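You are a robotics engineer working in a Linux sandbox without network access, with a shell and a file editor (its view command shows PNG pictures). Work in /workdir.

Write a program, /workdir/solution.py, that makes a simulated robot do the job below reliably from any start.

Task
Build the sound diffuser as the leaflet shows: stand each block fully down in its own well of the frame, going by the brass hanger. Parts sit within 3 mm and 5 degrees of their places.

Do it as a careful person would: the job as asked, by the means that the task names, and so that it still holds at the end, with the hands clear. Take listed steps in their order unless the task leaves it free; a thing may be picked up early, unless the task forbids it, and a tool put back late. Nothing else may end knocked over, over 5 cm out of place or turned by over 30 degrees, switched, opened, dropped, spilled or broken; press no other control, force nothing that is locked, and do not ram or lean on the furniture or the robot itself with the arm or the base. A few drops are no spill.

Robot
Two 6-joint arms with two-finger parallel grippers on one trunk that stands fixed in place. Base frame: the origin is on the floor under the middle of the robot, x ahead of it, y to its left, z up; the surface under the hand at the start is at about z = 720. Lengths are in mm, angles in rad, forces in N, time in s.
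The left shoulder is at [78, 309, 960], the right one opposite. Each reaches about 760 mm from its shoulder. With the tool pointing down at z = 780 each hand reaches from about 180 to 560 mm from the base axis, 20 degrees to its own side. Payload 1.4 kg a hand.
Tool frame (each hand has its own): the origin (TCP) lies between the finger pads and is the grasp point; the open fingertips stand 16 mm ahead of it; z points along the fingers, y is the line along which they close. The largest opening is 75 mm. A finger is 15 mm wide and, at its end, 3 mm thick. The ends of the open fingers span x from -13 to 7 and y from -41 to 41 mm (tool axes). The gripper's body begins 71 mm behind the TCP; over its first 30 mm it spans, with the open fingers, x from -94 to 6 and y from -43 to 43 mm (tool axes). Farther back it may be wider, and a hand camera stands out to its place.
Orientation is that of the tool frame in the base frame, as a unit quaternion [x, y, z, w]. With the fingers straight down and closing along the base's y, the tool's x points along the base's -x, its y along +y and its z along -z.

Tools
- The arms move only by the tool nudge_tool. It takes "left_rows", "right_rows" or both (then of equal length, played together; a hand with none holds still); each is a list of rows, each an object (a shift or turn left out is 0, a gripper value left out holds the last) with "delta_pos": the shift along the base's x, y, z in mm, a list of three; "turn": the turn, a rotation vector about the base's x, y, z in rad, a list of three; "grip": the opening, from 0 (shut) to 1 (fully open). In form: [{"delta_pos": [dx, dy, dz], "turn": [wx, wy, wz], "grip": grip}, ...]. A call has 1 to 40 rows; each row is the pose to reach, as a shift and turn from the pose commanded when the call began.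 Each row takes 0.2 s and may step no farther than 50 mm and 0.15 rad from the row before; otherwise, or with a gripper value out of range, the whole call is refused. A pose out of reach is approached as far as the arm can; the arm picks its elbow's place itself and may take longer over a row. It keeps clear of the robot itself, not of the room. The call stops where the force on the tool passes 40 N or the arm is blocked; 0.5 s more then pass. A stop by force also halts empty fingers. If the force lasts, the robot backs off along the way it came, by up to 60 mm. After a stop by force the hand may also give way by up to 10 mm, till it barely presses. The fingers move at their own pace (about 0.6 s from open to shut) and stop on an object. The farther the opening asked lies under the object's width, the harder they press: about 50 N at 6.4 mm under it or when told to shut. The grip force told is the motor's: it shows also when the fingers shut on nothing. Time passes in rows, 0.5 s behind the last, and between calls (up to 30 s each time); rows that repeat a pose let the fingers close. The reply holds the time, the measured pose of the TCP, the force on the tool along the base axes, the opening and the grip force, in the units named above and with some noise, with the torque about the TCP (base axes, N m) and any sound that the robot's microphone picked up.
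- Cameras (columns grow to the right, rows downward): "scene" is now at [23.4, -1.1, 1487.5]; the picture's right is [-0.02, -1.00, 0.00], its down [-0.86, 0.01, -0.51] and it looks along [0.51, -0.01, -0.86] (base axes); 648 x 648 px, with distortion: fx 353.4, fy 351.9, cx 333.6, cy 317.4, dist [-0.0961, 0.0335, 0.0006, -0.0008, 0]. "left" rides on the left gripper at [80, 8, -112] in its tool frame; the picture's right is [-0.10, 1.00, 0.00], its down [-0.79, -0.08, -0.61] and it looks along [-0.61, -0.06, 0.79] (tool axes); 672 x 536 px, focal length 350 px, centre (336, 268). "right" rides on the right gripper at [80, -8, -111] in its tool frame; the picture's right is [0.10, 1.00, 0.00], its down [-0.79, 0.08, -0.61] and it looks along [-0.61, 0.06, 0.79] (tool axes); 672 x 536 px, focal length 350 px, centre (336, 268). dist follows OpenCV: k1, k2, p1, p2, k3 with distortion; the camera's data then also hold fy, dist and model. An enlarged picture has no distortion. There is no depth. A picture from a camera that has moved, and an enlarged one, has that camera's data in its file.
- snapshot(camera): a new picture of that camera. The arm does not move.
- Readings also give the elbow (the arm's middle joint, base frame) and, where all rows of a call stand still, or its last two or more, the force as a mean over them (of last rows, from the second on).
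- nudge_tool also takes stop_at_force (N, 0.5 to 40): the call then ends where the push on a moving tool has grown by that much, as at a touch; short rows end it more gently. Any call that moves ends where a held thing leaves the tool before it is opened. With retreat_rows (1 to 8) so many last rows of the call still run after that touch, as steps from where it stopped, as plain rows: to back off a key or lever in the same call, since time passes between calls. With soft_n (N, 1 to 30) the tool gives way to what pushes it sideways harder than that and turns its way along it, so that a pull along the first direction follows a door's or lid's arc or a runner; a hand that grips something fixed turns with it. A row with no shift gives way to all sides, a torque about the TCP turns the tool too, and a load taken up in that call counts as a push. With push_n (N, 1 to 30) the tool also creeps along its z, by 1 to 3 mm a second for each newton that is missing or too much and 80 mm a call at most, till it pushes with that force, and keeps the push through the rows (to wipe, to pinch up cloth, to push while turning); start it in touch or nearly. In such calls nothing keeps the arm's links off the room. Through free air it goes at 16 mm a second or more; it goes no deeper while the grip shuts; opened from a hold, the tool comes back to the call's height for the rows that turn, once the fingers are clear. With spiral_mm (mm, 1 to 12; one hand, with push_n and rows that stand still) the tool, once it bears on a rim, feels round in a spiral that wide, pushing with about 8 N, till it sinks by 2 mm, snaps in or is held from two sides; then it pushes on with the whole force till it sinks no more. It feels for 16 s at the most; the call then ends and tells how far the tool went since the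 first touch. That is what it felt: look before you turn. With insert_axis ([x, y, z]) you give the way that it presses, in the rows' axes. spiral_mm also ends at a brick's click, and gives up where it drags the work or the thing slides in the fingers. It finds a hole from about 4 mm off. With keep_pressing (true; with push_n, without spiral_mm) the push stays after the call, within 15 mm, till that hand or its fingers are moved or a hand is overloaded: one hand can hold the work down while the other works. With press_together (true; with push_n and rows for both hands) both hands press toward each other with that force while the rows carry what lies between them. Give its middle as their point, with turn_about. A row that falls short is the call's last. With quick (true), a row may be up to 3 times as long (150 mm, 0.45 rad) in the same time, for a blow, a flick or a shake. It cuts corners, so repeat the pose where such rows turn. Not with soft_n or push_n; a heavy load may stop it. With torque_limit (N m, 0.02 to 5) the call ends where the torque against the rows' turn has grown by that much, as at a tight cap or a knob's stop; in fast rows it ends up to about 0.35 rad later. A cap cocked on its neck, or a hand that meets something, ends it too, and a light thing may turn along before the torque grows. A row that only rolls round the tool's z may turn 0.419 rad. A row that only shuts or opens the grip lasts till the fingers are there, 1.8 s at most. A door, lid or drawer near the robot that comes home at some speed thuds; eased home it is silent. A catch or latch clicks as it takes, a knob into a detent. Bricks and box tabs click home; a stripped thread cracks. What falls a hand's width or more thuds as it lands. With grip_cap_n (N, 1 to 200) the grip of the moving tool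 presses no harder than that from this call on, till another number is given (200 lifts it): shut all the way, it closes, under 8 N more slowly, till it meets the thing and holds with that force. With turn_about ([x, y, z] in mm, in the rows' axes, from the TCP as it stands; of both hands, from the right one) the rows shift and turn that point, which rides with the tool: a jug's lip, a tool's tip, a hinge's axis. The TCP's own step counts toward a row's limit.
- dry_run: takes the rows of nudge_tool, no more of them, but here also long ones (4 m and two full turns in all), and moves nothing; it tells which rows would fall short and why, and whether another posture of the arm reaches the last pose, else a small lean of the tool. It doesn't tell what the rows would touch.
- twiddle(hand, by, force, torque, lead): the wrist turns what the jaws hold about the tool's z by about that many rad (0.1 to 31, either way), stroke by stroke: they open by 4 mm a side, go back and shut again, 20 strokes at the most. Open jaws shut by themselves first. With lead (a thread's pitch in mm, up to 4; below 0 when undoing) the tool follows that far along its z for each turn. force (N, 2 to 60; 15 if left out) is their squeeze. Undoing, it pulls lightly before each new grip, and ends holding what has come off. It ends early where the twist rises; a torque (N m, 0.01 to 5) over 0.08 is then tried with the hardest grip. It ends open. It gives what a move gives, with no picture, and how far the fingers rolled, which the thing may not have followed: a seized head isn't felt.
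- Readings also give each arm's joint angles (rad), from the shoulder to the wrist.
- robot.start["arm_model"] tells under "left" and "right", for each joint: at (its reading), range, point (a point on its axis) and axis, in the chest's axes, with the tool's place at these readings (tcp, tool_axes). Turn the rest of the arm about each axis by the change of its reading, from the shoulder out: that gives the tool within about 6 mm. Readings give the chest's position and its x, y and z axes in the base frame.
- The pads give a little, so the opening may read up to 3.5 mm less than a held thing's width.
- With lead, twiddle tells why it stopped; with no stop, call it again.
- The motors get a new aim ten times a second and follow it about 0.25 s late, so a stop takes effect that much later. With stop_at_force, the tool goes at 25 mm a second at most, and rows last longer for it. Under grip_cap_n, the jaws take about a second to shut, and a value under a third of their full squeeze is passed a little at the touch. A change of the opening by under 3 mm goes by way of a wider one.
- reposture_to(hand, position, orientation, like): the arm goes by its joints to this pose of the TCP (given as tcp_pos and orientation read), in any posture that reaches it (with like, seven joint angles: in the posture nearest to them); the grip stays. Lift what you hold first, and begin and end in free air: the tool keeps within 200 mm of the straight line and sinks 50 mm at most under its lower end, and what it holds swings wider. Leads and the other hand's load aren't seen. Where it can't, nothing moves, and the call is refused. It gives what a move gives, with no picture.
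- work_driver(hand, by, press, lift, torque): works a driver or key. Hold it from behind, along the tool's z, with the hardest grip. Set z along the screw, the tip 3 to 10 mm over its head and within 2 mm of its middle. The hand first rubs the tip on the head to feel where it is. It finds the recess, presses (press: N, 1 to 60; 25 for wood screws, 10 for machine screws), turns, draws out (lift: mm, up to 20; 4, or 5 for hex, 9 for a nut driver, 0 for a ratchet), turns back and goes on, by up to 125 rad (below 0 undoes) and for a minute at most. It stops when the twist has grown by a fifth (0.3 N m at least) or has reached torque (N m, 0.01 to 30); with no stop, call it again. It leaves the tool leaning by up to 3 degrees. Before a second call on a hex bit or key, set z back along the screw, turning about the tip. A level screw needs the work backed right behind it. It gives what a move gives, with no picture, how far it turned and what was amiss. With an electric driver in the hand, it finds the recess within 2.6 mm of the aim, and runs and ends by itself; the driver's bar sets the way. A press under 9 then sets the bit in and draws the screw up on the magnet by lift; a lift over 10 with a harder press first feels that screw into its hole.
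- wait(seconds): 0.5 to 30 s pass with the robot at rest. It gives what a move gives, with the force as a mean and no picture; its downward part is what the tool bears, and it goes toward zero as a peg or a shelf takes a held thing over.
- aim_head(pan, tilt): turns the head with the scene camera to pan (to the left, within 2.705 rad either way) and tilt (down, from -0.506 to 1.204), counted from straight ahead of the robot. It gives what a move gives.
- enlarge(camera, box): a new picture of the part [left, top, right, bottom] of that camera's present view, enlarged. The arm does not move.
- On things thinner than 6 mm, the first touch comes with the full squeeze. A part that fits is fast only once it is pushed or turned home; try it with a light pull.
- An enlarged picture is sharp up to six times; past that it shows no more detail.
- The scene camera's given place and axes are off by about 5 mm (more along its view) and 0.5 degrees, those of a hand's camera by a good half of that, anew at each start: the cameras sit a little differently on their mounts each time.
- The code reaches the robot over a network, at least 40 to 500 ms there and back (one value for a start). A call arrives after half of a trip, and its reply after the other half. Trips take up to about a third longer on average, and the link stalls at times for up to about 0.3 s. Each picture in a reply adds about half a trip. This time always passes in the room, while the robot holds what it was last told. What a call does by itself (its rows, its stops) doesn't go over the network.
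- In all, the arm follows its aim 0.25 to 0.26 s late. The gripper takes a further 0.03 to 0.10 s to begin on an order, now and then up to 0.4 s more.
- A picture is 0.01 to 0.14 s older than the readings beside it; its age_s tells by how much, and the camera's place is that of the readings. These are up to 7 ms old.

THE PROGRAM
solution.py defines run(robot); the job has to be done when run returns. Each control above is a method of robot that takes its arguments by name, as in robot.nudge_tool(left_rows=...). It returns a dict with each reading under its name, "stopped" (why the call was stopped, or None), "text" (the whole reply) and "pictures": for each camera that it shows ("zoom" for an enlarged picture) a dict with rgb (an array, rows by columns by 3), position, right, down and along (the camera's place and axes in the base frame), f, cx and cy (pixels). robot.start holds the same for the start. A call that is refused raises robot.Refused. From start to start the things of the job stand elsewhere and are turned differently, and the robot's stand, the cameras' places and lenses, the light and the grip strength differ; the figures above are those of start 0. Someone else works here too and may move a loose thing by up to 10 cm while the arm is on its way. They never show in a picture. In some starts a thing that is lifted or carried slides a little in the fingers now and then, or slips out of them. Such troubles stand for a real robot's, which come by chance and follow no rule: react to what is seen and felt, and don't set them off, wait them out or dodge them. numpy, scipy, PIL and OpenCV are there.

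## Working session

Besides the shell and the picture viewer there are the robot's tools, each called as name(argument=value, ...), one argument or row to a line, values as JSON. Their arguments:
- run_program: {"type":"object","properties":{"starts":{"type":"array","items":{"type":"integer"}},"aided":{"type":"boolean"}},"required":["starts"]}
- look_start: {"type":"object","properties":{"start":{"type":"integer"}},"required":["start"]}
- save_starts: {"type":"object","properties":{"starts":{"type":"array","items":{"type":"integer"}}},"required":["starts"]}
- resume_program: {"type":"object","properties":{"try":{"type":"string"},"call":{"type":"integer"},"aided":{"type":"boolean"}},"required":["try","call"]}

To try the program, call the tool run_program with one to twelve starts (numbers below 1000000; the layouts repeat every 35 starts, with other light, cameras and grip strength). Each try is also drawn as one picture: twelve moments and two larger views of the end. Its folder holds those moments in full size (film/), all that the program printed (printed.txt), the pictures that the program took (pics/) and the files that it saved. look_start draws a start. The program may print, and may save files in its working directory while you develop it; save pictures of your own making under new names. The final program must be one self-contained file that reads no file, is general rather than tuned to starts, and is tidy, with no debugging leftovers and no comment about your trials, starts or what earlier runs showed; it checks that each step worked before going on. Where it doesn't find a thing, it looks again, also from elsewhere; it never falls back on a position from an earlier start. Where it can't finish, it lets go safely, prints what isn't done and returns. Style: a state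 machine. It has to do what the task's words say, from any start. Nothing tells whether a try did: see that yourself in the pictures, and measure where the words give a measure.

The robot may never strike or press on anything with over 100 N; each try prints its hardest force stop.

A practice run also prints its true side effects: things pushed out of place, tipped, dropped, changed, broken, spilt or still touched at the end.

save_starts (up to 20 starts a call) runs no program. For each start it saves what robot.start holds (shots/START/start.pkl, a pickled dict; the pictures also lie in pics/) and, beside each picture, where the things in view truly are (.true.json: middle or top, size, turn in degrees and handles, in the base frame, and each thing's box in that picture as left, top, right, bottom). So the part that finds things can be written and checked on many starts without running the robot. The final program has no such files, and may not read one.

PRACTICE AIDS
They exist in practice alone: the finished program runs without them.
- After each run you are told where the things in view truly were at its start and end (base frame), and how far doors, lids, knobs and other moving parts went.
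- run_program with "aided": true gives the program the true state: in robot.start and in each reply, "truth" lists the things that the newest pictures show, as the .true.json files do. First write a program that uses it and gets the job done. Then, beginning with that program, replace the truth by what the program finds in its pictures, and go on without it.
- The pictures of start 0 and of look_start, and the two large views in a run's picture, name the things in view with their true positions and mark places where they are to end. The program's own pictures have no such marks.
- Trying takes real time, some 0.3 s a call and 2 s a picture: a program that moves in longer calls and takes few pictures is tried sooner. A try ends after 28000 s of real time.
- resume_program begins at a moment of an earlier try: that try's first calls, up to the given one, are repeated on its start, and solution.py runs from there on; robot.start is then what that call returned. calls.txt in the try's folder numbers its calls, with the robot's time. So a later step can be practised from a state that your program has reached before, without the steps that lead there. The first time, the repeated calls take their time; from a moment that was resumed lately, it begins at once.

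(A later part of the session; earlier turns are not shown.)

run_program(
  starts=[0,1,2,3,4,7,9,10,13,14,17,19],
  aided=true,
)

```text
start 0: the program ran to its end; ended at 31 s after 31 calls; force stops 0; side effects: none; picture: runs/005_start0/film.png
truly, at the start (base frame, mm): diffuser frame middle [498.0, -127.0, 738.0], turned -89.0 degrees; red diffuser block middle [588.0, 78.0, 775.0], turned 44.0 degrees; yellow diffuser block middle [446.0, 238.0, 750.0], turned -30.0 degrees; blue diffuser block middle [537.0, 235.0, 760.0], turned 94.0 degrees; brown diffuser block middle [452.0, 114.0, 745.0], turned 167.0 degrees; blue diffuser block middle [527.0, -349.0, 765.0], turned -88.0 degrees; yellow diffuser block middle [342.0, -272.0, 750.0], turned -10.0 degrees; yellow diffuser block middle [516.0, 58.0, 755.0], turned -90.0 degrees; red diffuser block middle [501.0, -277.0, 775.0], turned 100.0 degrees; brown diffuser block middle [451.0, -352.0, 745.0], turned -88.0 degrees; orange t-shirt middle [648.0, 372.0, 755.0], its own corners (two of the hem, then the upper outer ends) [[653.0, 452.0, 722.0], [671.0, 377.0, 721.0], [550.0, 355.0, 721.0], [721.0, 432.0, 723.0]], the middle of its top edge [596.0, 280.0, 722.0], 17% lying open; square block tray middle [488.0, -312.0, 726.0], turned -88.0 degrees
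truly, at the end (base frame, mm): diffuser frame middle [498.0, -127.0, 738.0], turned -89.0 degrees; red diffuser block middle [588.0, 78.0, 775.0], turned 44.0 degrees; yellow diffuser block middle [446.0, 238.0, 750.0], turned -30.0 degrees; blue diffuser block middle [537.0, 235.0, 760.0], turned 94.0 degrees; brown diffuser block middle [452.0, 114.0, 745.0], turned 167.0 degrees; blue diffuser block middle [527.0, -349.0, 765.0], turned -88.0 degrees; yellow diffuser block middle [342.0, -272.0, 750.0], turned -10.0 degrees; yellow diffuser block middle [516.0, 58.0, 755.0], turned -90.0 degrees; red diffuser block middle [501.0, -277.0, 775.0], turned 100.0 degrees; long block tray middle [516.0, 96.0, 726.0], turned -90.0 degrees; diffuser leaflet middle [785.0, -103.0, 853.0], turned -93.0 degrees; square block tray middle [488.0, -312.0, 726.0], turned -88.0 degrees; white patch plug middle [716.0, -384.0, 732.0], turned -90.0 degrees; orange t-shirt middle [648.0, 372.0, 755.0], its own corners (two of the hem, then the upper outer ends) [[653.0, 452.0, 722.0], [671.0, 377.0, 721.0], [550.0, 355.0, 721.0], [721.0, 432.0, 723.0]], the middle of its top edge [596.0, 280.0, 722.0], 17% lying open; blue patch plug middle [801.0, 199.0, 732.0], turned 0.0 degrees; blue patch plug middle [839.0, 199.0, 732.0], turned 0.0 degrees

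start 1: the program ran to its end; ended at 36 s after 31 calls; force stops 0; side effects: none; picture: runs/005_start1/film.png
truly, at the start (base frame, mm): diffuser frame middle [521.0, -101.0, 738.0], turned -77.0 degrees; red diffuser block middle [625.0, 222.0, 770.0], turned 126.0 degrees; yellow diffuser block middle [355.0, 140.0, 750.0], turned -34.0 degrees; blue diffuser block middle [441.0, 237.0, 760.0], turned 131.0 degrees; brown diffuser block middle [428.0, 93.0, 745.0], turned -3.0 degrees; blue diffuser block middle [546.0, -344.0, 765.0], turned -82.0 degrees; yellow diffuser block middle [348.0, -227.0, 750.0], turned 24.0 degrees; yellow diffuser block middle [516.0, 58.0, 755.0], turned -90.0 degrees; red diffuser block middle [489.0, -276.0, 775.0], turned 12.0 degrees; brown diffuser block middle [343.0, -390.0, 740.0], turned 81.0 degrees; square block tray middle [504.0, -312.0, 726.0], turned -82.0 degrees; orange t-shirt middle [648.0, 372.0, 755.0], its own corners (two of the hem, then the upper outer ends) [[653.0, 452.0, 722.0], [671.0, 377.0, 721.0], [550.0, 355.0, 721.0], [721.0, 432.0, 723.0]], the middle of its top edge [596.0, 280.0, 722.0], 17% lying open; long block tray middle [516.0, 96.0, 726.0], turned -90.0 degrees
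truly, at the end (base frame, mm): diffuser frame middle [521.0, -101.0, 738.0], turned -77.0 degrees; red diffuser block middle [625.0, 222.0, 770.0], turned 126.0 degrees; yellow diffuser block middle [355.0, 140.0, 750.0], turned -34.0 degrees; blue diffuser block middle [441.0, 237.0, 760.0], turned 131.0 degrees; brown diffuser block middle [428.0, 93.0, 745.0], turned -3.0 degrees; yellow diffuser block middle [348.0, -227.0, 750.0], turned 24.0 degrees; yellow diffuser block middle [516.0, 58.0, 755.0], turned -90.0 degrees; red diffuser block middle [489.0, -276.0, 775.0], turned 12.0 degrees; long block tray middle [516.0, 96.0, 726.0], turned -90.0 degrees; diffuser leaflet middle [797.0, -114.0, 853.0], turned -99.0 degrees; square block tray middle [504.0, -312.0, 726.0], turned -82.0 degrees; blue patch plug middle [801.0, 199.0, 732.0], turned 0.0 degrees; white patch plug middle [716.0, -384.0, 732.0], turned -90.0 degrees; orange t-shirt middle [648.0, 372.0, 755.0], its own corners (two of the hem, then the upper outer ends) [[653.0, 452.0, 722.0], [671.0, 377.0, 721.0], [550.0, 355.0, 721.0], [721.0, 432.0, 723.0]], the middle of its top edge [596.0, 280.0, 722.0], 17% lying open; blue patch plug middle [839.0, 199.0, 732.0], turned 0.0 degrees; yellow patch plug middle [877.0, 199.0, 732.0], turned 0.0 degrees

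start 2: the program ran to its end; ended at 46 s after 31 calls; force stops 0; side effects: none; picture: runs/005_start2/film.png
truly, at the start (base frame, mm): diffuser frame middle [500.0, -143.0, 738.0], turned -89.0 degrees; red diffuser block middle [583.0, 29.0, 775.0], turned 12.0 degrees; yellow diffuser block middle [348.0, 143.0, 750.0], turned -133.0 degrees; blue diffuser block middle [554.0, 148.0, 760.0], turned 12.0 degrees; brown diffuser block middle [347.0, 47.0, 740.0], turned 172.0 degrees; blue diffuser block middle [522.0, -393.0, 765.0], turned -89.0 degrees; yellow diffuser block middle [444.0, -318.0, 755.0], turned -89.0 degrees; yellow diffuser block middle [486.0, 8.0, 755.0], turned 134.0 degrees; red diffuser block middle [520.0, -317.0, 775.0], turned -89.0 degrees; brown diffuser block middle [354.0, -445.0, 740.0], turned 112.0 degrees; square block tray middle [483.0, -356.0, 726.0], turned -89.0 degrees; orange t-shirt middle [648.0, 322.0, 755.0], its own corners (two of the hem, then the upper outer ends) [[653.0, 402.0, 722.0], [671.0, 327.0, 721.0], [550.0, 305.0, 721.0], [721.0, 382.0, 723.0]], the middle of its top edge [596.0, 230.0, 722.0], 17% lying open; long block tray middle [516.0, 46.0, 726.0], turned -90.0 degrees
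truly, at the end (base frame, mm): diffuser frame middle [500.0, -143.0, 738.0], turned -89.0 degrees; red diffuser block middle [583.0, 29.0, 775.0], turned 12.0 degrees; yellow diffuser block middle [348.0, 143.0, 750.0], turned -133.0 degrees; blue diffuser block middle [554.0, 148.0, 760.0], turned 12.0 degrees; brown diffuser block middle [347.0, 47.0, 740.0], turned 172.0 degrees; yellow diffuser block middle [444.0, -318.0, 755.0], turned -89.0 degrees; yellow diffuser block middle [486.0, 8.0, 755.0], turned 134.0 degrees; brown diffuser block middle [354.0, -445.0, 740.0], turned 112.0 degrees; long block tray middle [516.0, 46.0, 726.0], turned -90.0 degrees; diffuser leaflet middle [765.0, -159.0, 853.0], turned -91.0 degrees; square block tray middle [483.0, -356.0, 726.0], turned -89.0 degrees; blue patch plug middle [801.0, 149.0, 732.0], turned 0.0 degrees; blue patch plug middle [839.0, 149.0, 732.0], turned 0.0 degrees; white patch plug middle [716.0, -434.0, 732.0], turned -90.0 degrees; orange t-shirt middle [648.0, 322.0, 755.0], its own corners (two of the hem, then the upper outer ends) [[653.0, 402.0, 722.0], [671.0, 327.0, 721.0], [550.0, 305.0, 721.0], [721.0, 382.0, 723.0]], the middle of its top edge [596.0, 230.0, 722.0], 17% lying open; yellow patch plug middle [877.0, 149.0, 732.0], turned 0.0 degrees

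start 3: the program ran to its end; ended at 36 s after 31 calls; force stops 0; side effects: none; picture: runs/005_start3/film.png
truly, at the start (base frame, mm): diffuser frame middle [594.0, -49.0, 738.0], turned -173.0 degrees; red diffuser block middle [634.0, 126.0, 775.0], turned -64.0 degrees; yellow diffuser block middle [489.0, 184.0, 755.0], turned -90.0 degrees; blue diffuser block middle [566.0, 184.0, 765.0], turned -90.0 degrees; brown diffuser block middle [458.0, 25.0, 740.0], turned 0.0 degrees; blue diffuser block middle [578.0, -430.0, 760.0], turned 143.0 degrees; yellow diffuser block middle [492.0, -216.0, 755.0], turned -90.0 degrees; yellow diffuser block middle [566.0, 108.0, 755.0], turned -90.0 degrees; red diffuser block middle [568.0, -216.0, 775.0], turned -90.0 degrees; brown diffuser block middle [379.0, -286.0, 740.0], turned 174.0 degrees; square block tray middle [530.0, -254.0, 726.0], turned -90.0 degrees; orange t-shirt middle [698.0, 422.0, 755.0], its own corners (two of the hem, then the upper outer ends) [[703.0, 502.0, 722.0], [721.0, 427.0, 721.0], [600.0, 405.0, 721.0], [771.0, 482.0, 723.0]], the middle of its top edge [646.0, 330.0, 722.0], 17% lying open; white patch plug middle [766.0, -334.0, 732.0], turned -90.0 degrees
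truly, at the end (base frame, mm): diffuser frame middle [594.0, -49.0, 738.0], turned -173.0 degrees; red diffuser block middle [634.0, 126.0, 775.0], turned -64.0 degrees; yellow diffuser block middle [489.0, 184.0, 755.0], turned -90.0 degrees; blue diffuser block middle [566.0, 184.0, 765.0], turned -90.0 degrees; brown diffuser block middle [458.0, 25.0, 740.0], turned 0.0 degrees; blue diffuser block middle [578.0, -430.0, 760.0], turned 143.0 degrees; yellow diffuser block middle [492.0, -216.0, 755.0], turned -90.0 degrees; yellow diffuser block middle [566.0, 108.0, 755.0], turned -90.0 degrees; red diffuser block middle [568.0, -216.0, 775.0], turned -90.0 degrees; brown diffuser block middle [379.0, -286.0, 740.0], turned 174.0 degrees; diffuser leaflet middle [823.0, -73.0, 853.0], turned -86.0 degrees; long block tray middle [566.0, 146.0, 726.0], turned -90.0 degrees; square block tray middle [530.0, -254.0, 726.0], turned -90.0 degrees; blue patch plug middle [851.0, 249.0, 732.0], turned 0.0 degrees; blue patch plug middle [889.0, 249.0, 732.0], turned 0.0 degrees; white patch plug middle [766.0, -334.0, 732.0], turned -90.0 degrees

start 4: the program ran to its end; ended at 42 s after 31 calls; force stops 0; side effects: none; picture: runs/005_start4/film.png
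truly, at the start (base frame, mm): diffuser frame middle [568.0, -37.0, 738.0], turned -86.0 degrees; red diffuser block middle [642.0, 164.0, 775.0], turned -88.0 degrees; yellow diffuser block middle [398.0, 192.0, 750.0], turned 96.0 degrees; blue diffuser block middle [554.0, 201.0, 765.0], turned -65.0 degrees; brown diffuser block middle [489.0, 121.0, 745.0], turned -88.0 degrees; blue diffuser block middle [605.0, -447.0, 760.0], turned 113.0 degrees; yellow diffuser block middle [492.0, -216.0, 755.0], turned -90.0 degrees; yellow diffuser block middle [554.0, 121.0, 755.0], turned 177.0 degrees; red diffuser block middle [568.0, -216.0, 775.0], turned -90.0 degrees; brown diffuser block middle [349.0, -287.0, 740.0], turned -43.0 degrees; orange t-shirt middle [698.0, 422.0, 755.0], its own corners (two of the hem, then the upper outer ends) [[703.0, 502.0, 722.0], [721.0, 427.0, 721.0], [600.0, 405.0, 721.0], [771.0, 482.0, 723.0]], the middle of its top edge [646.0, 330.0, 722.0], 17% lying open; square block tray middle [530.0, -254.0, 726.0], turned -90.0 degrees
truly, at the end (base frame, mm): diffuser frame middle [568.0, -37.0, 738.0], turned -86.0 degrees; red diffuser block middle [642.0, 164.0, 775.0], turned -88.0 degrees; yellow diffuser block middle [398.0, 192.0, 750.0], turned 96.0 degrees; blue diffuser block middle [554.0, 201.0, 765.0], turned -65.0 degrees; brown diffuser block middle [489.0, 121.0, 745.0], turned -88.0 degrees; blue diffuser block middle [605.0, -447.0, 760.0], turned 113.0 degrees; yellow diffuser block middle [492.0, -216.0, 755.0], turned -90.0 degrees; yellow diffuser block middle [554.0, 121.0, 755.0], turned 177.0 degrees; red diffuser block middle [568.0, -216.0, 775.0], turned -90.0 degrees; long block tray middle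 [565.0, 162.0, 726.0], turned -88.0 degrees; diffuser leaflet middle [842.0, -77.0, 853.0], turned -91.0 degrees; square block tray middle [530.0, -254.0, 726.0], turned -90.0 degrees; blue patch plug middle [851.0, 249.0, 732.0], turned 0.0 degrees; blue patch plug middle [889.0, 249.0, 732.0], turned 0.0 degrees; white patch plug middle [766.0, -334.0, 732.0], turned -90.0 degrees; yellow patch plug middle [927.0, 249.0, 732.0], turned 0.0 degrees

start 7: the program ran to its end; ended at 30 s after 31 calls; force stops 0; side effects: none; picture: runs/005_start7/film.png
truly, at the start (base frame, mm): diffuser frame middle [531.0, -113.0, 738.0], turned -85.0 degrees; red diffuser block middle [593.0, 96.0, 775.0], turned -90.0 degrees; yellow diffuser block middle [469.0, 228.0, 750.0], turned -171.0 degrees; blue diffuser block middle [516.0, 134.0, 765.0], turned -90.0 degrees; brown diffuser block middle [362.0, 96.0, 740.0], turned 91.0 degrees; blue diffuser block middle [519.0, -347.0, 765.0], turned -92.0 degrees; yellow diffuser block middle [332.0, -242.0, 750.0], turned -88.0 degrees; yellow diffuser block middle [516.0, 58.0, 755.0], turned -90.0 degrees; red diffuser block middle [522.0, -271.0, 775.0], turned -92.0 degrees; brown diffuser block middle [452.0, -311.0, 745.0], turned 161.0 degrees; orange t-shirt middle [648.0, 372.0, 755.0], its own corners (two of the hem, then the upper outer ends) [[653.0, 452.0, 722.0], [671.0, 377.0, 721.0], [550.0, 355.0, 721.0], [721.0, 432.0, 723.0]], the middle of its top edge [596.0, 280.0, 722.0], 17% lying open; square block tray middle [482.0, -308.0, 726.0], turned -92.0 degrees
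truly, at the end (base frame, mm): diffuser frame middle [531.0, -113.0, 738.0], turned -85.0 degrees; red diffuser block middle [593.0, 96.0, 775.0], turned -90.0 degrees; yellow diffuser block middle [469.0, 228.0, 750.0], turned -171.0 degrees; blue diffuser block middle [516.0, 134.0, 765.0], turned -90.0 degrees; brown diffuser block middle [362.0, 96.0, 740.0], turned 91.0 degrees; blue diffuser block middle [519.0, -347.0, 765.0], turned -92.0 degrees; yellow diffuser block middle [332.0, -242.0, 750.0], turned -88.0 degrees; yellow diffuser block middle [516.0, 58.0, 755.0], turned -90.0 degrees; red diffuser block middle [522.0, -271.0, 775.0], turned -92.0 degrees; long block tray middle [516.0, 96.0, 726.0], turned -90.0 degrees; diffuser leaflet middle [798.0, -120.0, 853.0], turned -83.0 degrees; square block tray middle [482.0, -308.0, 726.0], turned -92.0 degrees; blue patch plug middle [801.0, 199.0, 732.0], turned 0.0 degrees; white patch plug middle [716.0, -384.0, 732.0], turned -90.0 degrees; orange t-shirt middle [648.0, 372.0, 755.0], its own corners (two of the hem, then the upper outer ends) [[653.0, 452.0, 722.0], [671.0, 377.0, 721.0], [550.0, 355.0, 721.0], [721.0, 432.0, 723.0]], the middle of its top edge [596.0, 280.0, 722.0], 17% lying open; blue patch plug middle [839.0, 199.0, 732.0], turned 0.0 degrees

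start 9: the program ran to its end; ended at 39 s after 31 calls; force stops 0; side effects: none; picture: runs/005_start9/film.png
truly, at the start (base frame, mm): diffuser frame middle [537.0, -53.0, 738.0], turned -90.0 degrees; red diffuser block middle [579.0, 109.0, 775.0], turned 81.0 degrees; yellow diffuser block middle [385.0, 266.0, 750.0], turned 155.0 degrees; blue diffuser block middle [542.0, 299.0, 760.0], turned 154.0 degrees; brown diffuser block middle [435.0, 146.0, 745.0], turned 175.0 degrees; blue diffuser block middle [518.0, -292.0, 765.0], turned -90.0 degrees; yellow diffuser block middle [327.0, -207.0, 750.0], turned -20.0 degrees; yellow diffuser block middle [516.0, 108.0, 755.0], turned -90.0 degrees; red diffuser block middle [487.0, -220.0, 775.0], turned -178.0 degrees; brown diffuser block middle [448.0, -286.0, 745.0], turned -105.0 degrees; square block tray middle [480.0, -254.0, 726.0], turned -90.0 degrees; orange t-shirt middle [648.0, 422.0, 755.0], its own corners (two of the hem, then the upper outer ends) [[653.0, 502.0, 722.0], [671.0, 427.0, 721.0], [550.0, 405.0, 721.0], [721.0, 482.0, 723.0]], the middle of its top edge [596.0, 330.0, 722.0], 17% lying open
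truly, at the end (base frame, mm): diffuser frame middle [537.0, -53.0, 738.0], turned -90.0 degrees; red diffuser block middle [579.0, 109.0, 775.0], turned 81.0 degrees; yellow diffuser block middle [385.0, 266.0, 750.0], turned 155.0 degrees; blue diffuser block middle [542.0, 299.0, 760.0], turned 154.0 degrees; brown diffuser block middle [435.0, 146.0, 745.0], turned 175.0 degrees; blue diffuser block middle [518.0, -292.0, 765.0], turned -90.0 degrees; yellow diffuser block middle [327.0, -207.0, 750.0], turned -20.0 degrees; yellow diffuser block middle [516.0, 108.0, 755.0], turned -90.0 degrees; red diffuser block middle [487.0, -220.0, 775.0], turned -178.0 degrees; long block tray middle [516.0, 146.0, 726.0], turned -90.0 degrees; diffuser leaflet middle [808.0, -61.0, 853.0], turned -87.0 degrees; square block tray middle [480.0, -254.0, 726.0], turned -90.0 degrees; blue patch plug middle [801.0, 249.0, 732.0], turned 0.0 degrees; orange t-shirt middle [648.0, 422.0, 755.0], its own corners (two of the hem, then the upper outer ends) [[653.0, 502.0, 722.0], [671.0, 427.0, 721.0], [550.0, 405.0, 721.0], [721.0, 482.0, 723.0]], the middle of its top edge [596.0, 330.0, 722.0], 17% lying open; blue patch plug middle [839.0, 249.0, 732.0], turned 0.0 degrees; white patch plug middle [716.0, -334.0, 732.0], turned -90.0 degrees

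start 10: the program ran to its end; ended at 38 s after 31 calls; force stops 0; side effects: none; picture: runs/005_start10/film.png
truly, at the start (base frame, mm): diffuser frame middle [511.0, -102.0, 738.0], turned 175.0 degrees; red diffuser block middle [600.0, 86.0, 775.0], turned 77.0 degrees; yellow diffuser block middle [342.0, 155.0, 750.0], turned -59.0 degrees; blue diffuser block middle [516.0, 134.0, 765.0], turned -90.0 degrees; brown diffuser block middle [439.0, 58.0, 745.0], turned -90.0 degrees; blue diffuser block middle [518.0, -483.0, 760.0], turned -76.0 degrees; yellow diffuser block middle [353.0, -275.0, 750.0], turned 101.0 degrees; yellow diffuser block middle [516.0, 58.0, 755.0], turned -90.0 degrees; red diffuser block middle [514.0, -309.0, 775.0], turned 94.0 degrees; brown diffuser block middle [413.0, -478.0, 740.0], turned -91.0 degrees; orange t-shirt middle [648.0, 372.0, 755.0], its own corners (two of the hem, then the upper outer ends) [[653.0, 452.0, 722.0], [671.0, 377.0, 721.0], [550.0, 355.0, 721.0], [721.0, 432.0, 723.0]], the middle of its top edge [596.0, 280.0, 722.0], 17% lying open; square block tray middle [500.0, -299.0, 726.0], turned -88.0 degrees
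truly, at the end (base frame, mm): diffuser frame middle [511.0, -102.0, 738.0], turned 175.0 degrees; red diffuser block middle [600.0, 86.0, 775.0], turned 77.0 degrees; yellow diffuser block middle [342.0, 155.0, 750.0], turned -59.0 degrees; blue diffuser block middle [516.0, 134.0, 765.0], turned -90.0 degrees; brown diffuser block middle [439.0, 58.0, 745.0], turned -90.0 degrees; blue diffuser block middle [518.0, -483.0, 760.0], turned -76.0 degrees; yellow diffuser block middle [353.0, -275.0, 750.0], turned 101.0 degrees; yellow diffuser block middle [516.0, 58.0, 755.0], turned -90.0 degrees; brown diffuser block middle [413.0, -478.0, 740.0], turned -91.0 degrees; diffuser leaflet middle [770.0, -88.0, 853.0], turned -90.0 degrees; long block tray middle [516.0, 96.0, 726.0], turned -90.0 degrees; square block tray middle [500.0, -299.0, 726.0], turned -88.0 degrees; blue patch plug middle [801.0, 199.0, 732.0], turned 0.0 degrees; white patch plug middle [716.0, -384.0, 732.0], turned -90.0 degrees; orange t-shirt middle [648.0, 372.0, 755.0], its own corners (two of the hem, then the upper outer ends) [[653.0, 452.0, 722.0], [671.0, 377.0, 721.0], [550.0, 355.0, 721.0], [721.0, 432.0, 723.0]], the middle of its top edge [596.0, 280.0, 722.0], 17% lying open; blue patch plug middle [839.0, 199.0, 732.0], turned 0.0 degrees

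start 13: the program ran to its end; ended at 40 s after 31 calls; force stops 0; side effects: none; picture: runs/005_start13/film.png
truly, at the start (base frame, mm): diffuser frame middle [543.0, -121.0, 738.0], turned -86.0 degrees; red diffuser block middle [605.0, 113.0, 775.0], turned -4.0 degrees; yellow diffuser block middle [339.0, 135.0, 750.0], turned -91.0 degrees; blue diffuser block middle [501.0, 247.0, 760.0], turned 79.0 degrees; brown diffuser block middle [343.0, 64.0, 740.0], turned 141.0 degrees; blue diffuser block middle [509.0, -335.0, 765.0], turned -163.0 degrees; yellow diffuser block middle [347.0, -270.0, 750.0], turned -112.0 degrees; yellow diffuser block middle [514.0, 81.0, 755.0], turned -105.0 degrees; red diffuser block middle [518.0, -266.0, 775.0], turned -90.0 degrees; brown diffuser block middle [339.0, -393.0, 740.0], turned 38.0 degrees; long block tray middle [516.0, 96.0, 726.0], turned -90.0 degrees; square block tray middle [480.0, -304.0, 726.0], turned -90.0 degrees
truly, at the end (base frame, mm): diffuser frame middle [543.0, -121.0, 738.0], turned -86.0 degrees; red diffuser block middle [605.0, 113.0, 775.0], turned -4.0 degrees; yellow diffuser block middle [339.0, 135.0, 750.0], turned -91.0 degrees; blue diffuser block middle [501.0, 247.0, 760.0], turned 79.0 degrees; brown diffuser block middle [343.0, 64.0, 740.0], turned 141.0 degrees; blue diffuser block middle [509.0, -335.0, 765.0], turned -163.0 degrees; yellow diffuser block middle [347.0, -270.0, 750.0], turned -112.0 degrees; yellow diffuser block middle [514.0, 81.0, 755.0], turned -105.0 degrees; red diffuser block middle [518.0, -266.0, 775.0], turned -90.0 degrees; diffuser leaflet middle [820.0, -89.0, 853.0], turned -89.0 degrees; long block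 tray middle [516.0, 96.0, 726.0], turned -90.0 degrees; square block tray middle [480.0, -304.0, 726.0], turned -90.0 degrees; white patch plug middle [716.0, -384.0, 732.0], turned -90.0 degrees; blue patch plug middle [801.0, 199.0, 732.0], turned 0.0 degrees; white patch plug middle [716.0, -422.0, 732.0], turned -90.0 degrees; orange t-shirt middle [648.0, 372.0, 755.0], its own corners (two of the hem, then the upper outer ends) [[653.0, 452.0, 722.0], [671.0, 377.0, 721.0], [550.0, 355.0, 721.0], [721.0, 432.0, 723.0]], the middle of its top edge [596.0, 280.0, 722.0], 17% lying open

start 14: the program ran to its end; ended at 45 s after 31 calls; force stops 0; side effects: none; picture: runs/005_start14/film.png
truly, at the start (base frame, mm): diffuser frame middle [518.0, -133.0, 738.0], turned -89.0 degrees; red diffuser block middle [656.0, 136.0, 775.0], turned 127.0 degrees; yellow diffuser block middle [500.0, 135.0, 755.0], turned -88.0 degrees; blue diffuser block middle [574.0, 123.0, 765.0], turned -179.0 degrees; brown diffuser block middle [408.0, 15.0, 740.0], turned 145.0 degrees; blue diffuser block middle [508.0, -420.0, 760.0], turned 55.0 degrees; yellow diffuser block middle [492.0, -266.0, 755.0], turned -90.0 degrees; yellow diffuser block middle [580.0, 62.0, 755.0], turned -88.0 degrees; red diffuser block middle [568.0, -266.0, 775.0], turned -90.0 degrees; brown diffuser block middle [403.0, -349.0, 740.0], turned 121.0 degrees; square block tray middle [530.0, -304.0, 726.0], turned -90.0 degrees
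truly, at the end (base frame, mm): diffuser frame middle [518.0, -133.0, 738.0], turned -89.0 degrees; red diffuser block middle [656.0, 136.0, 775.0], turned 127.0 degrees; yellow diffuser block middle [500.0, 135.0, 755.0], turned -88.0 degrees; blue diffuser block middle [574.0, 123.0, 765.0], turned -179.0 degrees; brown diffuser block middle [408.0, 15.0, 740.0], turned 145.0 degrees; yellow diffuser block middle [492.0, -266.0, 755.0], turned -90.0 degrees; yellow diffuser block middle [580.0, 62.0, 755.0], turned -88.0 degrees; red diffuser block middle [568.0, -266.0, 775.0], turned -90.0 degrees; long block tray middle [579.0, 100.0, 726.0], turned -88.0 degrees; square block tray middle [530.0, -304.0, 726.0], turned -90.0 degrees; diffuser leaflet middle [860.0, -132.0, 853.0], turned -87.0 degrees; white patch plug middle [766.0, -384.0, 732.0], turned -90.0 degrees; white patch plug middle [766.0, -422.0, 732.0], turned -90.0 degrees; blue patch plug middle [851.0, 199.0, 732.0], turned 0.0 degrees; orange t-shirt middle [698.0, 372.0, 755.0], its own corners (two of the hem, then the upper outer ends) [[703.0, 452.0, 722.0], [721.0, 377.0, 721.0], [600.0, 355.0, 721.0], [771.0, 432.0, 723.0]], the middle of its top edge [646.0, 280.0, 722.0], 17% lying open

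start 17: the program ran to its end; ended at 39 s after 31 calls; force stops 0; side effects: none; picture: runs/005_start17/film.png
truly, at the start (base frame, mm): diffuser frame middle [605.0, -111.0, 738.0], turned 90.0 degrees; red diffuser block middle [618.0, 58.0, 775.0], turned -154.0 degrees; yellow diffuser block middle [393.0, 128.0, 750.0], turned -40.0 degrees; blue diffuser block middle [566.0, 134.0, 765.0], turned -90.0 degrees; brown diffuser block middle [431.0, -124.0, 740.0], turned -6.0 degrees; blue diffuser block middle [544.0, -419.0, 760.0], turned 1.0 degrees; yellow diffuser block middle [406.0, -268.0, 750.0], turned 105.0 degrees; yellow diffuser block middle [524.0, 65.0, 755.0], turned -119.0 degrees; red diffuser block middle [550.0, -342.0, 775.0], turned -85.0 degrees; brown diffuser block middle [480.0, -409.0, 740.0], turned -80.0 degrees; orange t-shirt middle [698.0, 372.0, 755.0], its own corners (two of the hem, then the upper outer ends) [[703.0, 453.0, 722.0], [721.0, 377.0, 721.0], [600.0, 356.0, 721.0], [771.0, 433.0, 723.0]], the middle of its top edge [645.0, 280.0, 722.0], 17% lying open
truly, at the end (base frame, mm): diffuser frame middle [605.0, -111.0, 738.0], turned 90.0 degrees; red diffuser block middle [618.0, 58.0, 775.0], turned -154.0 degrees; yellow diffuser block middle [393.0, 128.0, 750.0], turned -40.0 degrees; blue diffuser block middle [566.0, 134.0, 765.0], turned -90.0 degrees; brown diffuser block middle [431.0, -124.0, 740.0], turned -6.0 degrees; blue diffuser block middle [544.0, -419.0, 760.0], turned 1.0 degrees; yellow diffuser block middle [406.0, -268.0, 750.0], turned 105.0 degrees; yellow diffuser block middle [524.0, 65.0, 755.0], turned -119.0 degrees; red diffuser block middle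 [550.0, -342.0, 775.0], turned -85.0 degrees; brown diffuser block middle [480.0, -409.0, 740.0], turned -80.0 degrees; diffuser leaflet middle [856.0, -132.0, 853.0], turned -92.0 degrees; long block tray middle [566.0, 96.0, 726.0], turned -90.0 degrees; square block tray middle [530.0, -304.0, 726.0], turned -90.0 degrees; blue patch plug middle [851.0, 199.0, 732.0], turned 0.0 degrees; white patch plug middle [766.0, -384.0, 732.0], turned -90.0 degrees; blue patch plug middle [889.0, 199.0, 732.0], turned 0.0 degrees

start 19: the program ran to its end; ended at 35 s after 31 calls; force stops 0; side effects: none; picture: runs/005_start19/film.png
truly, at the start (base frame, mm): diffuser frame middle [522.0, -119.0, 738.0], turned -88.0 degrees; red diffuser block middle [578.0, 138.0, 775.0], turned 100.0 degrees; yellow diffuser block middle [333.0, 186.0, 750.0], turned 102.0 degrees; blue diffuser block middle [516.0, 134.0, 765.0], turned -90.0 degrees; brown diffuser block middle [340.0, 97.0, 740.0], turned -124.0 degrees; blue diffuser block middle [528.0, -349.0, 765.0], turned -87.0 degrees; yellow diffuser block middle [334.0, -231.0, 750.0], turned 109.0 degrees; yellow diffuser block middle [535.0, 72.0, 755.0], turned 0.0 degrees; red diffuser block middle [524.0, -273.0, 775.0], turned -87.0 degrees; brown diffuser block middle [449.0, -341.0, 745.0], turned -34.0 degrees; square block tray middle [488.0, -313.0, 726.0], turned -87.0 degrees
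truly, at the end (base frame, mm): diffuser frame middle [522.0, -119.0, 738.0], turned -88.0 degrees; red diffuser block middle [578.0, 138.0, 775.0], turned 100.0 degrees; yellow diffuser block middle [333.0, 186.0, 750.0], turned 102.0 degrees; blue diffuser block middle [516.0, 134.0, 765.0], turned -90.0 degrees; brown diffuser block middle [340.0, 97.0, 740.0], turned -124.0 degrees; yellow diffuser block middle [334.0, -231.0, 750.0], turned 109.0 degrees; yellow diffuser block middle [535.0, 72.0, 755.0], turned 0.0 degrees; red diffuser block middle [524.0, -273.0, 775.0], turned -87.0 degrees; long block tray middle [516.0, 96.0, 726.0], turned -90.0 degrees; diffuser leaflet middle [807.0, -87.0, 853.0], turned -90.0 degrees; square block tray middle [488.0, -313.0, 726.0], turned -87.0 degrees; white patch plug middle [716.0, -384.0, 732.0], turned -90.0 degrees; blue patch plug middle [801.0, 199.0, 732.0], turned 0.0 degrees; orange t-shirt middle [648.0, 372.0, 755.0], its own corners (two of the hem, then the upper outer ends) [[653.0, 452.0, 722.0], [671.0, 377.0, 721.0], [550.0, 355.0, 721.0], [721.0, 432.0, 723.0]], the middle of its top edge [596.0, 280.0, 722.0], 17% lying open; blue patch plug middle [839.0, 199.0, 732.0], turned 0.0 degrees; white patch plug middle [716.0, -422.0, 732.0], turned -90.0 degrees
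```

```bash
cd /workdir; python3 -c "
import pickle,numpy as np,cv2
S=[0,1,2,3,4,7,9,10,13,14,17,19]
D=[pickle.load(open(f'runs/005_start{s}/log.pkl','rb')) for s in S]
ims=[cv2.resize(d['leaf']['rgb'],(400,400),interpolation=cv2.INTER_AREA) for d in D]
cv2.imwrite('/tmp/g.png',np.vstack([np.hstack(ims[i:i+4]) for i in range(0,12,4)])[...,::-1])
ims=[np.hstack(d['tiles'][i]['rgb'] for i in []) if 0 else np.hstack([t['rgb'] for t in d['tiles']])[100:560] for d in (D[3],D[10],D[11])]
cv2.imwrite('/tmp/h.png',np.vstack(ims)[...,::-1])
"
```

```text
(no output)
```

View /tmp/g.png

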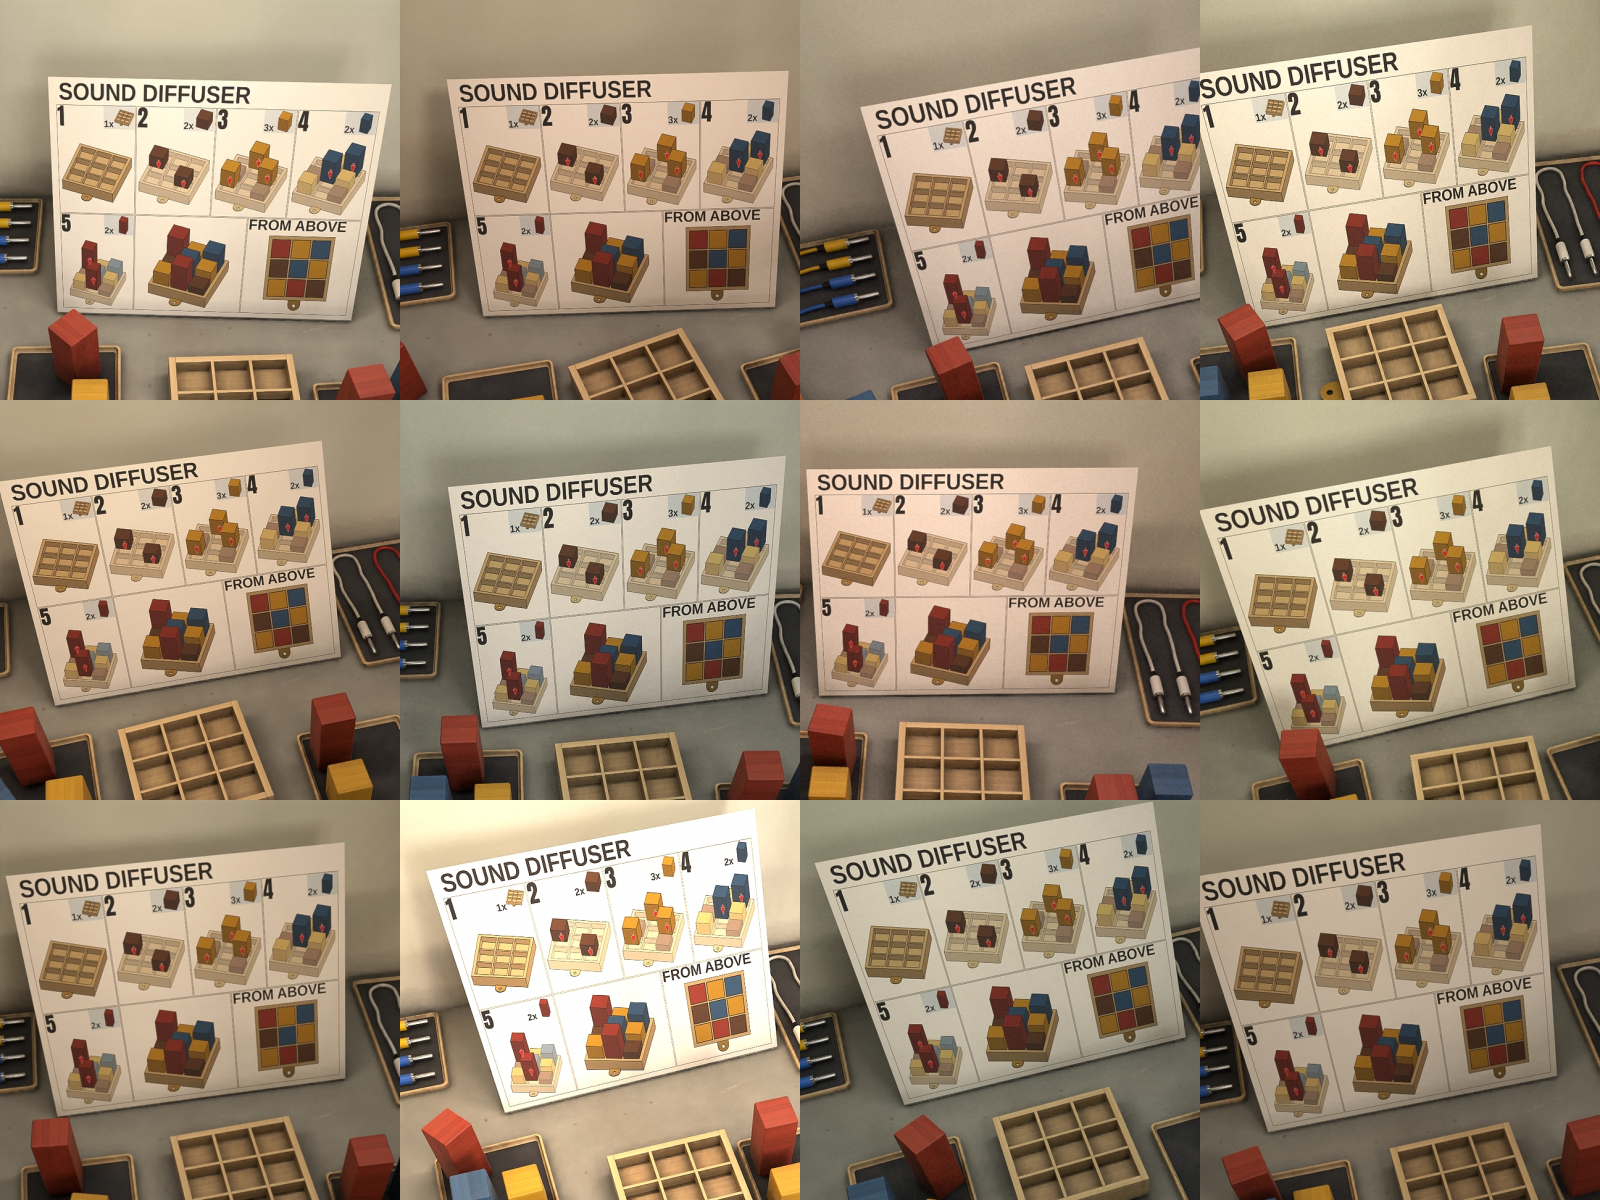

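View /tmp/h.png

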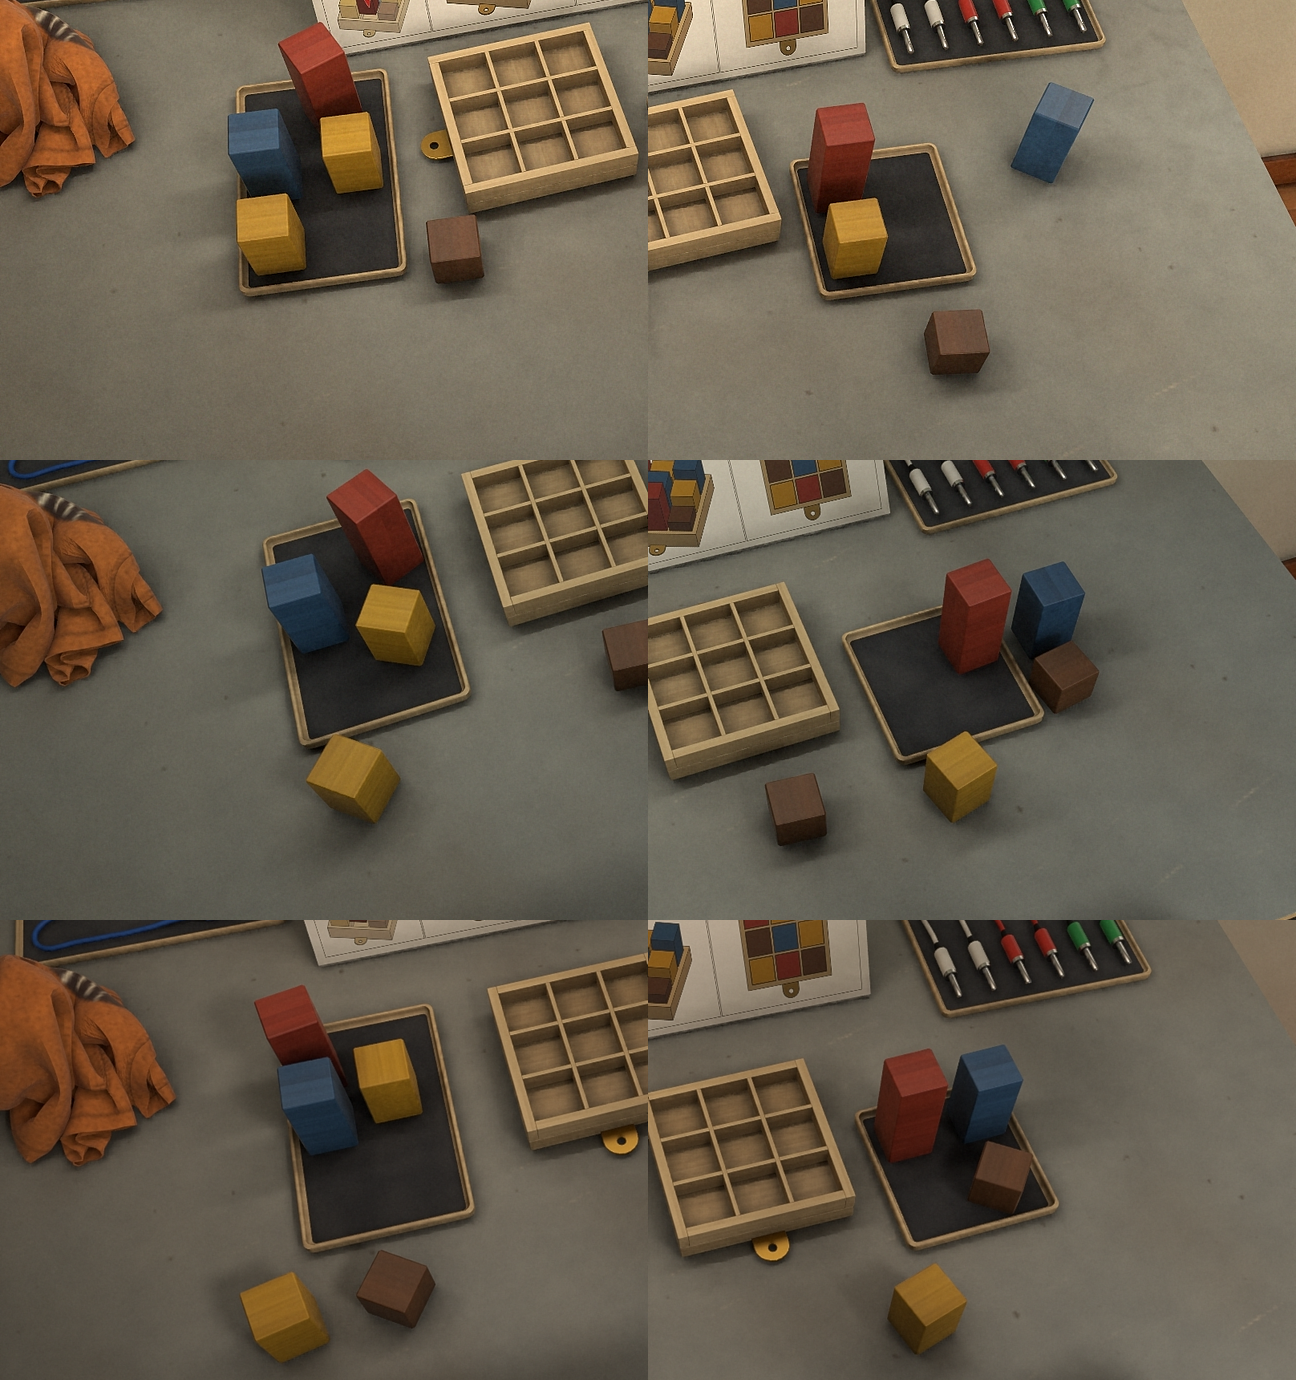

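```bash
cd /workdir; python3 -c "
import pickle,numpy as np,cv2
S=[0,1,2,3,4,7,9,10,13,14,17,19]
D=[pickle.load(open(f'runs/005_start{s}/log.pkl','rb')) for s in S]
ims=[cv2.resize(d['hand'][i]['pic']['rgb'],(448,357),interpolation=cv2.INTER_AREA) for i,d in zip([0,3,8,11,2,8,4,10,6,9,10,2],D)]
cv2.imwrite('/tmp/g.png',np.vstack([np.hstack(ims[i:i+4]) for i in range(0,12,4)])[...,::-1])
for d in D: print([(h['pic']['f'],h['pic']['cx'],h['pic']['cy'],'dist' in h['pic']) for h in (d['hand'][0],d['hand'][-1])])
"
```

```text
[(350.1, 336.0, 268.0, False), (350.1, 336.0, 268.0, False)]
[(350.1, 336.0, 268.0, False), (350.1, 336.0, 268.0, False)]
[(350.1, 336.0, 268.0, False), (350.1, 336.0, 268.0, False)]
[(350.1, 336.0, 268.0, False), (350.1, 336.0, 268.0, False)]
[(350.1, 336.0, 268.0, False), (350.1, 336.0, 268.0, False)]
[(350.1, 336.0, 268.0, False), (350.1, 336.0, 268.0, False)]
[(350.1, 336.0, 268.0, False), (350.1, 336.0, 268.0, False)]
[(350.1, 336.0, 268.0, False), (350.1, 336.0, 268.0, False)]
[(350.1, 336.0, 268.0, False), (350.1, 336.0, 268.0, False)]
[(350.1, 336.0, 268.0, False), (350.1, 336.0, 268.0, False)]
[(350.1, 336.0, 268.0, False), (350.1, 336.0, 268.0, False)]
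[(350.1, 336.0, 268.0, False), (350.1, 336.0, 268.0, False)]
```

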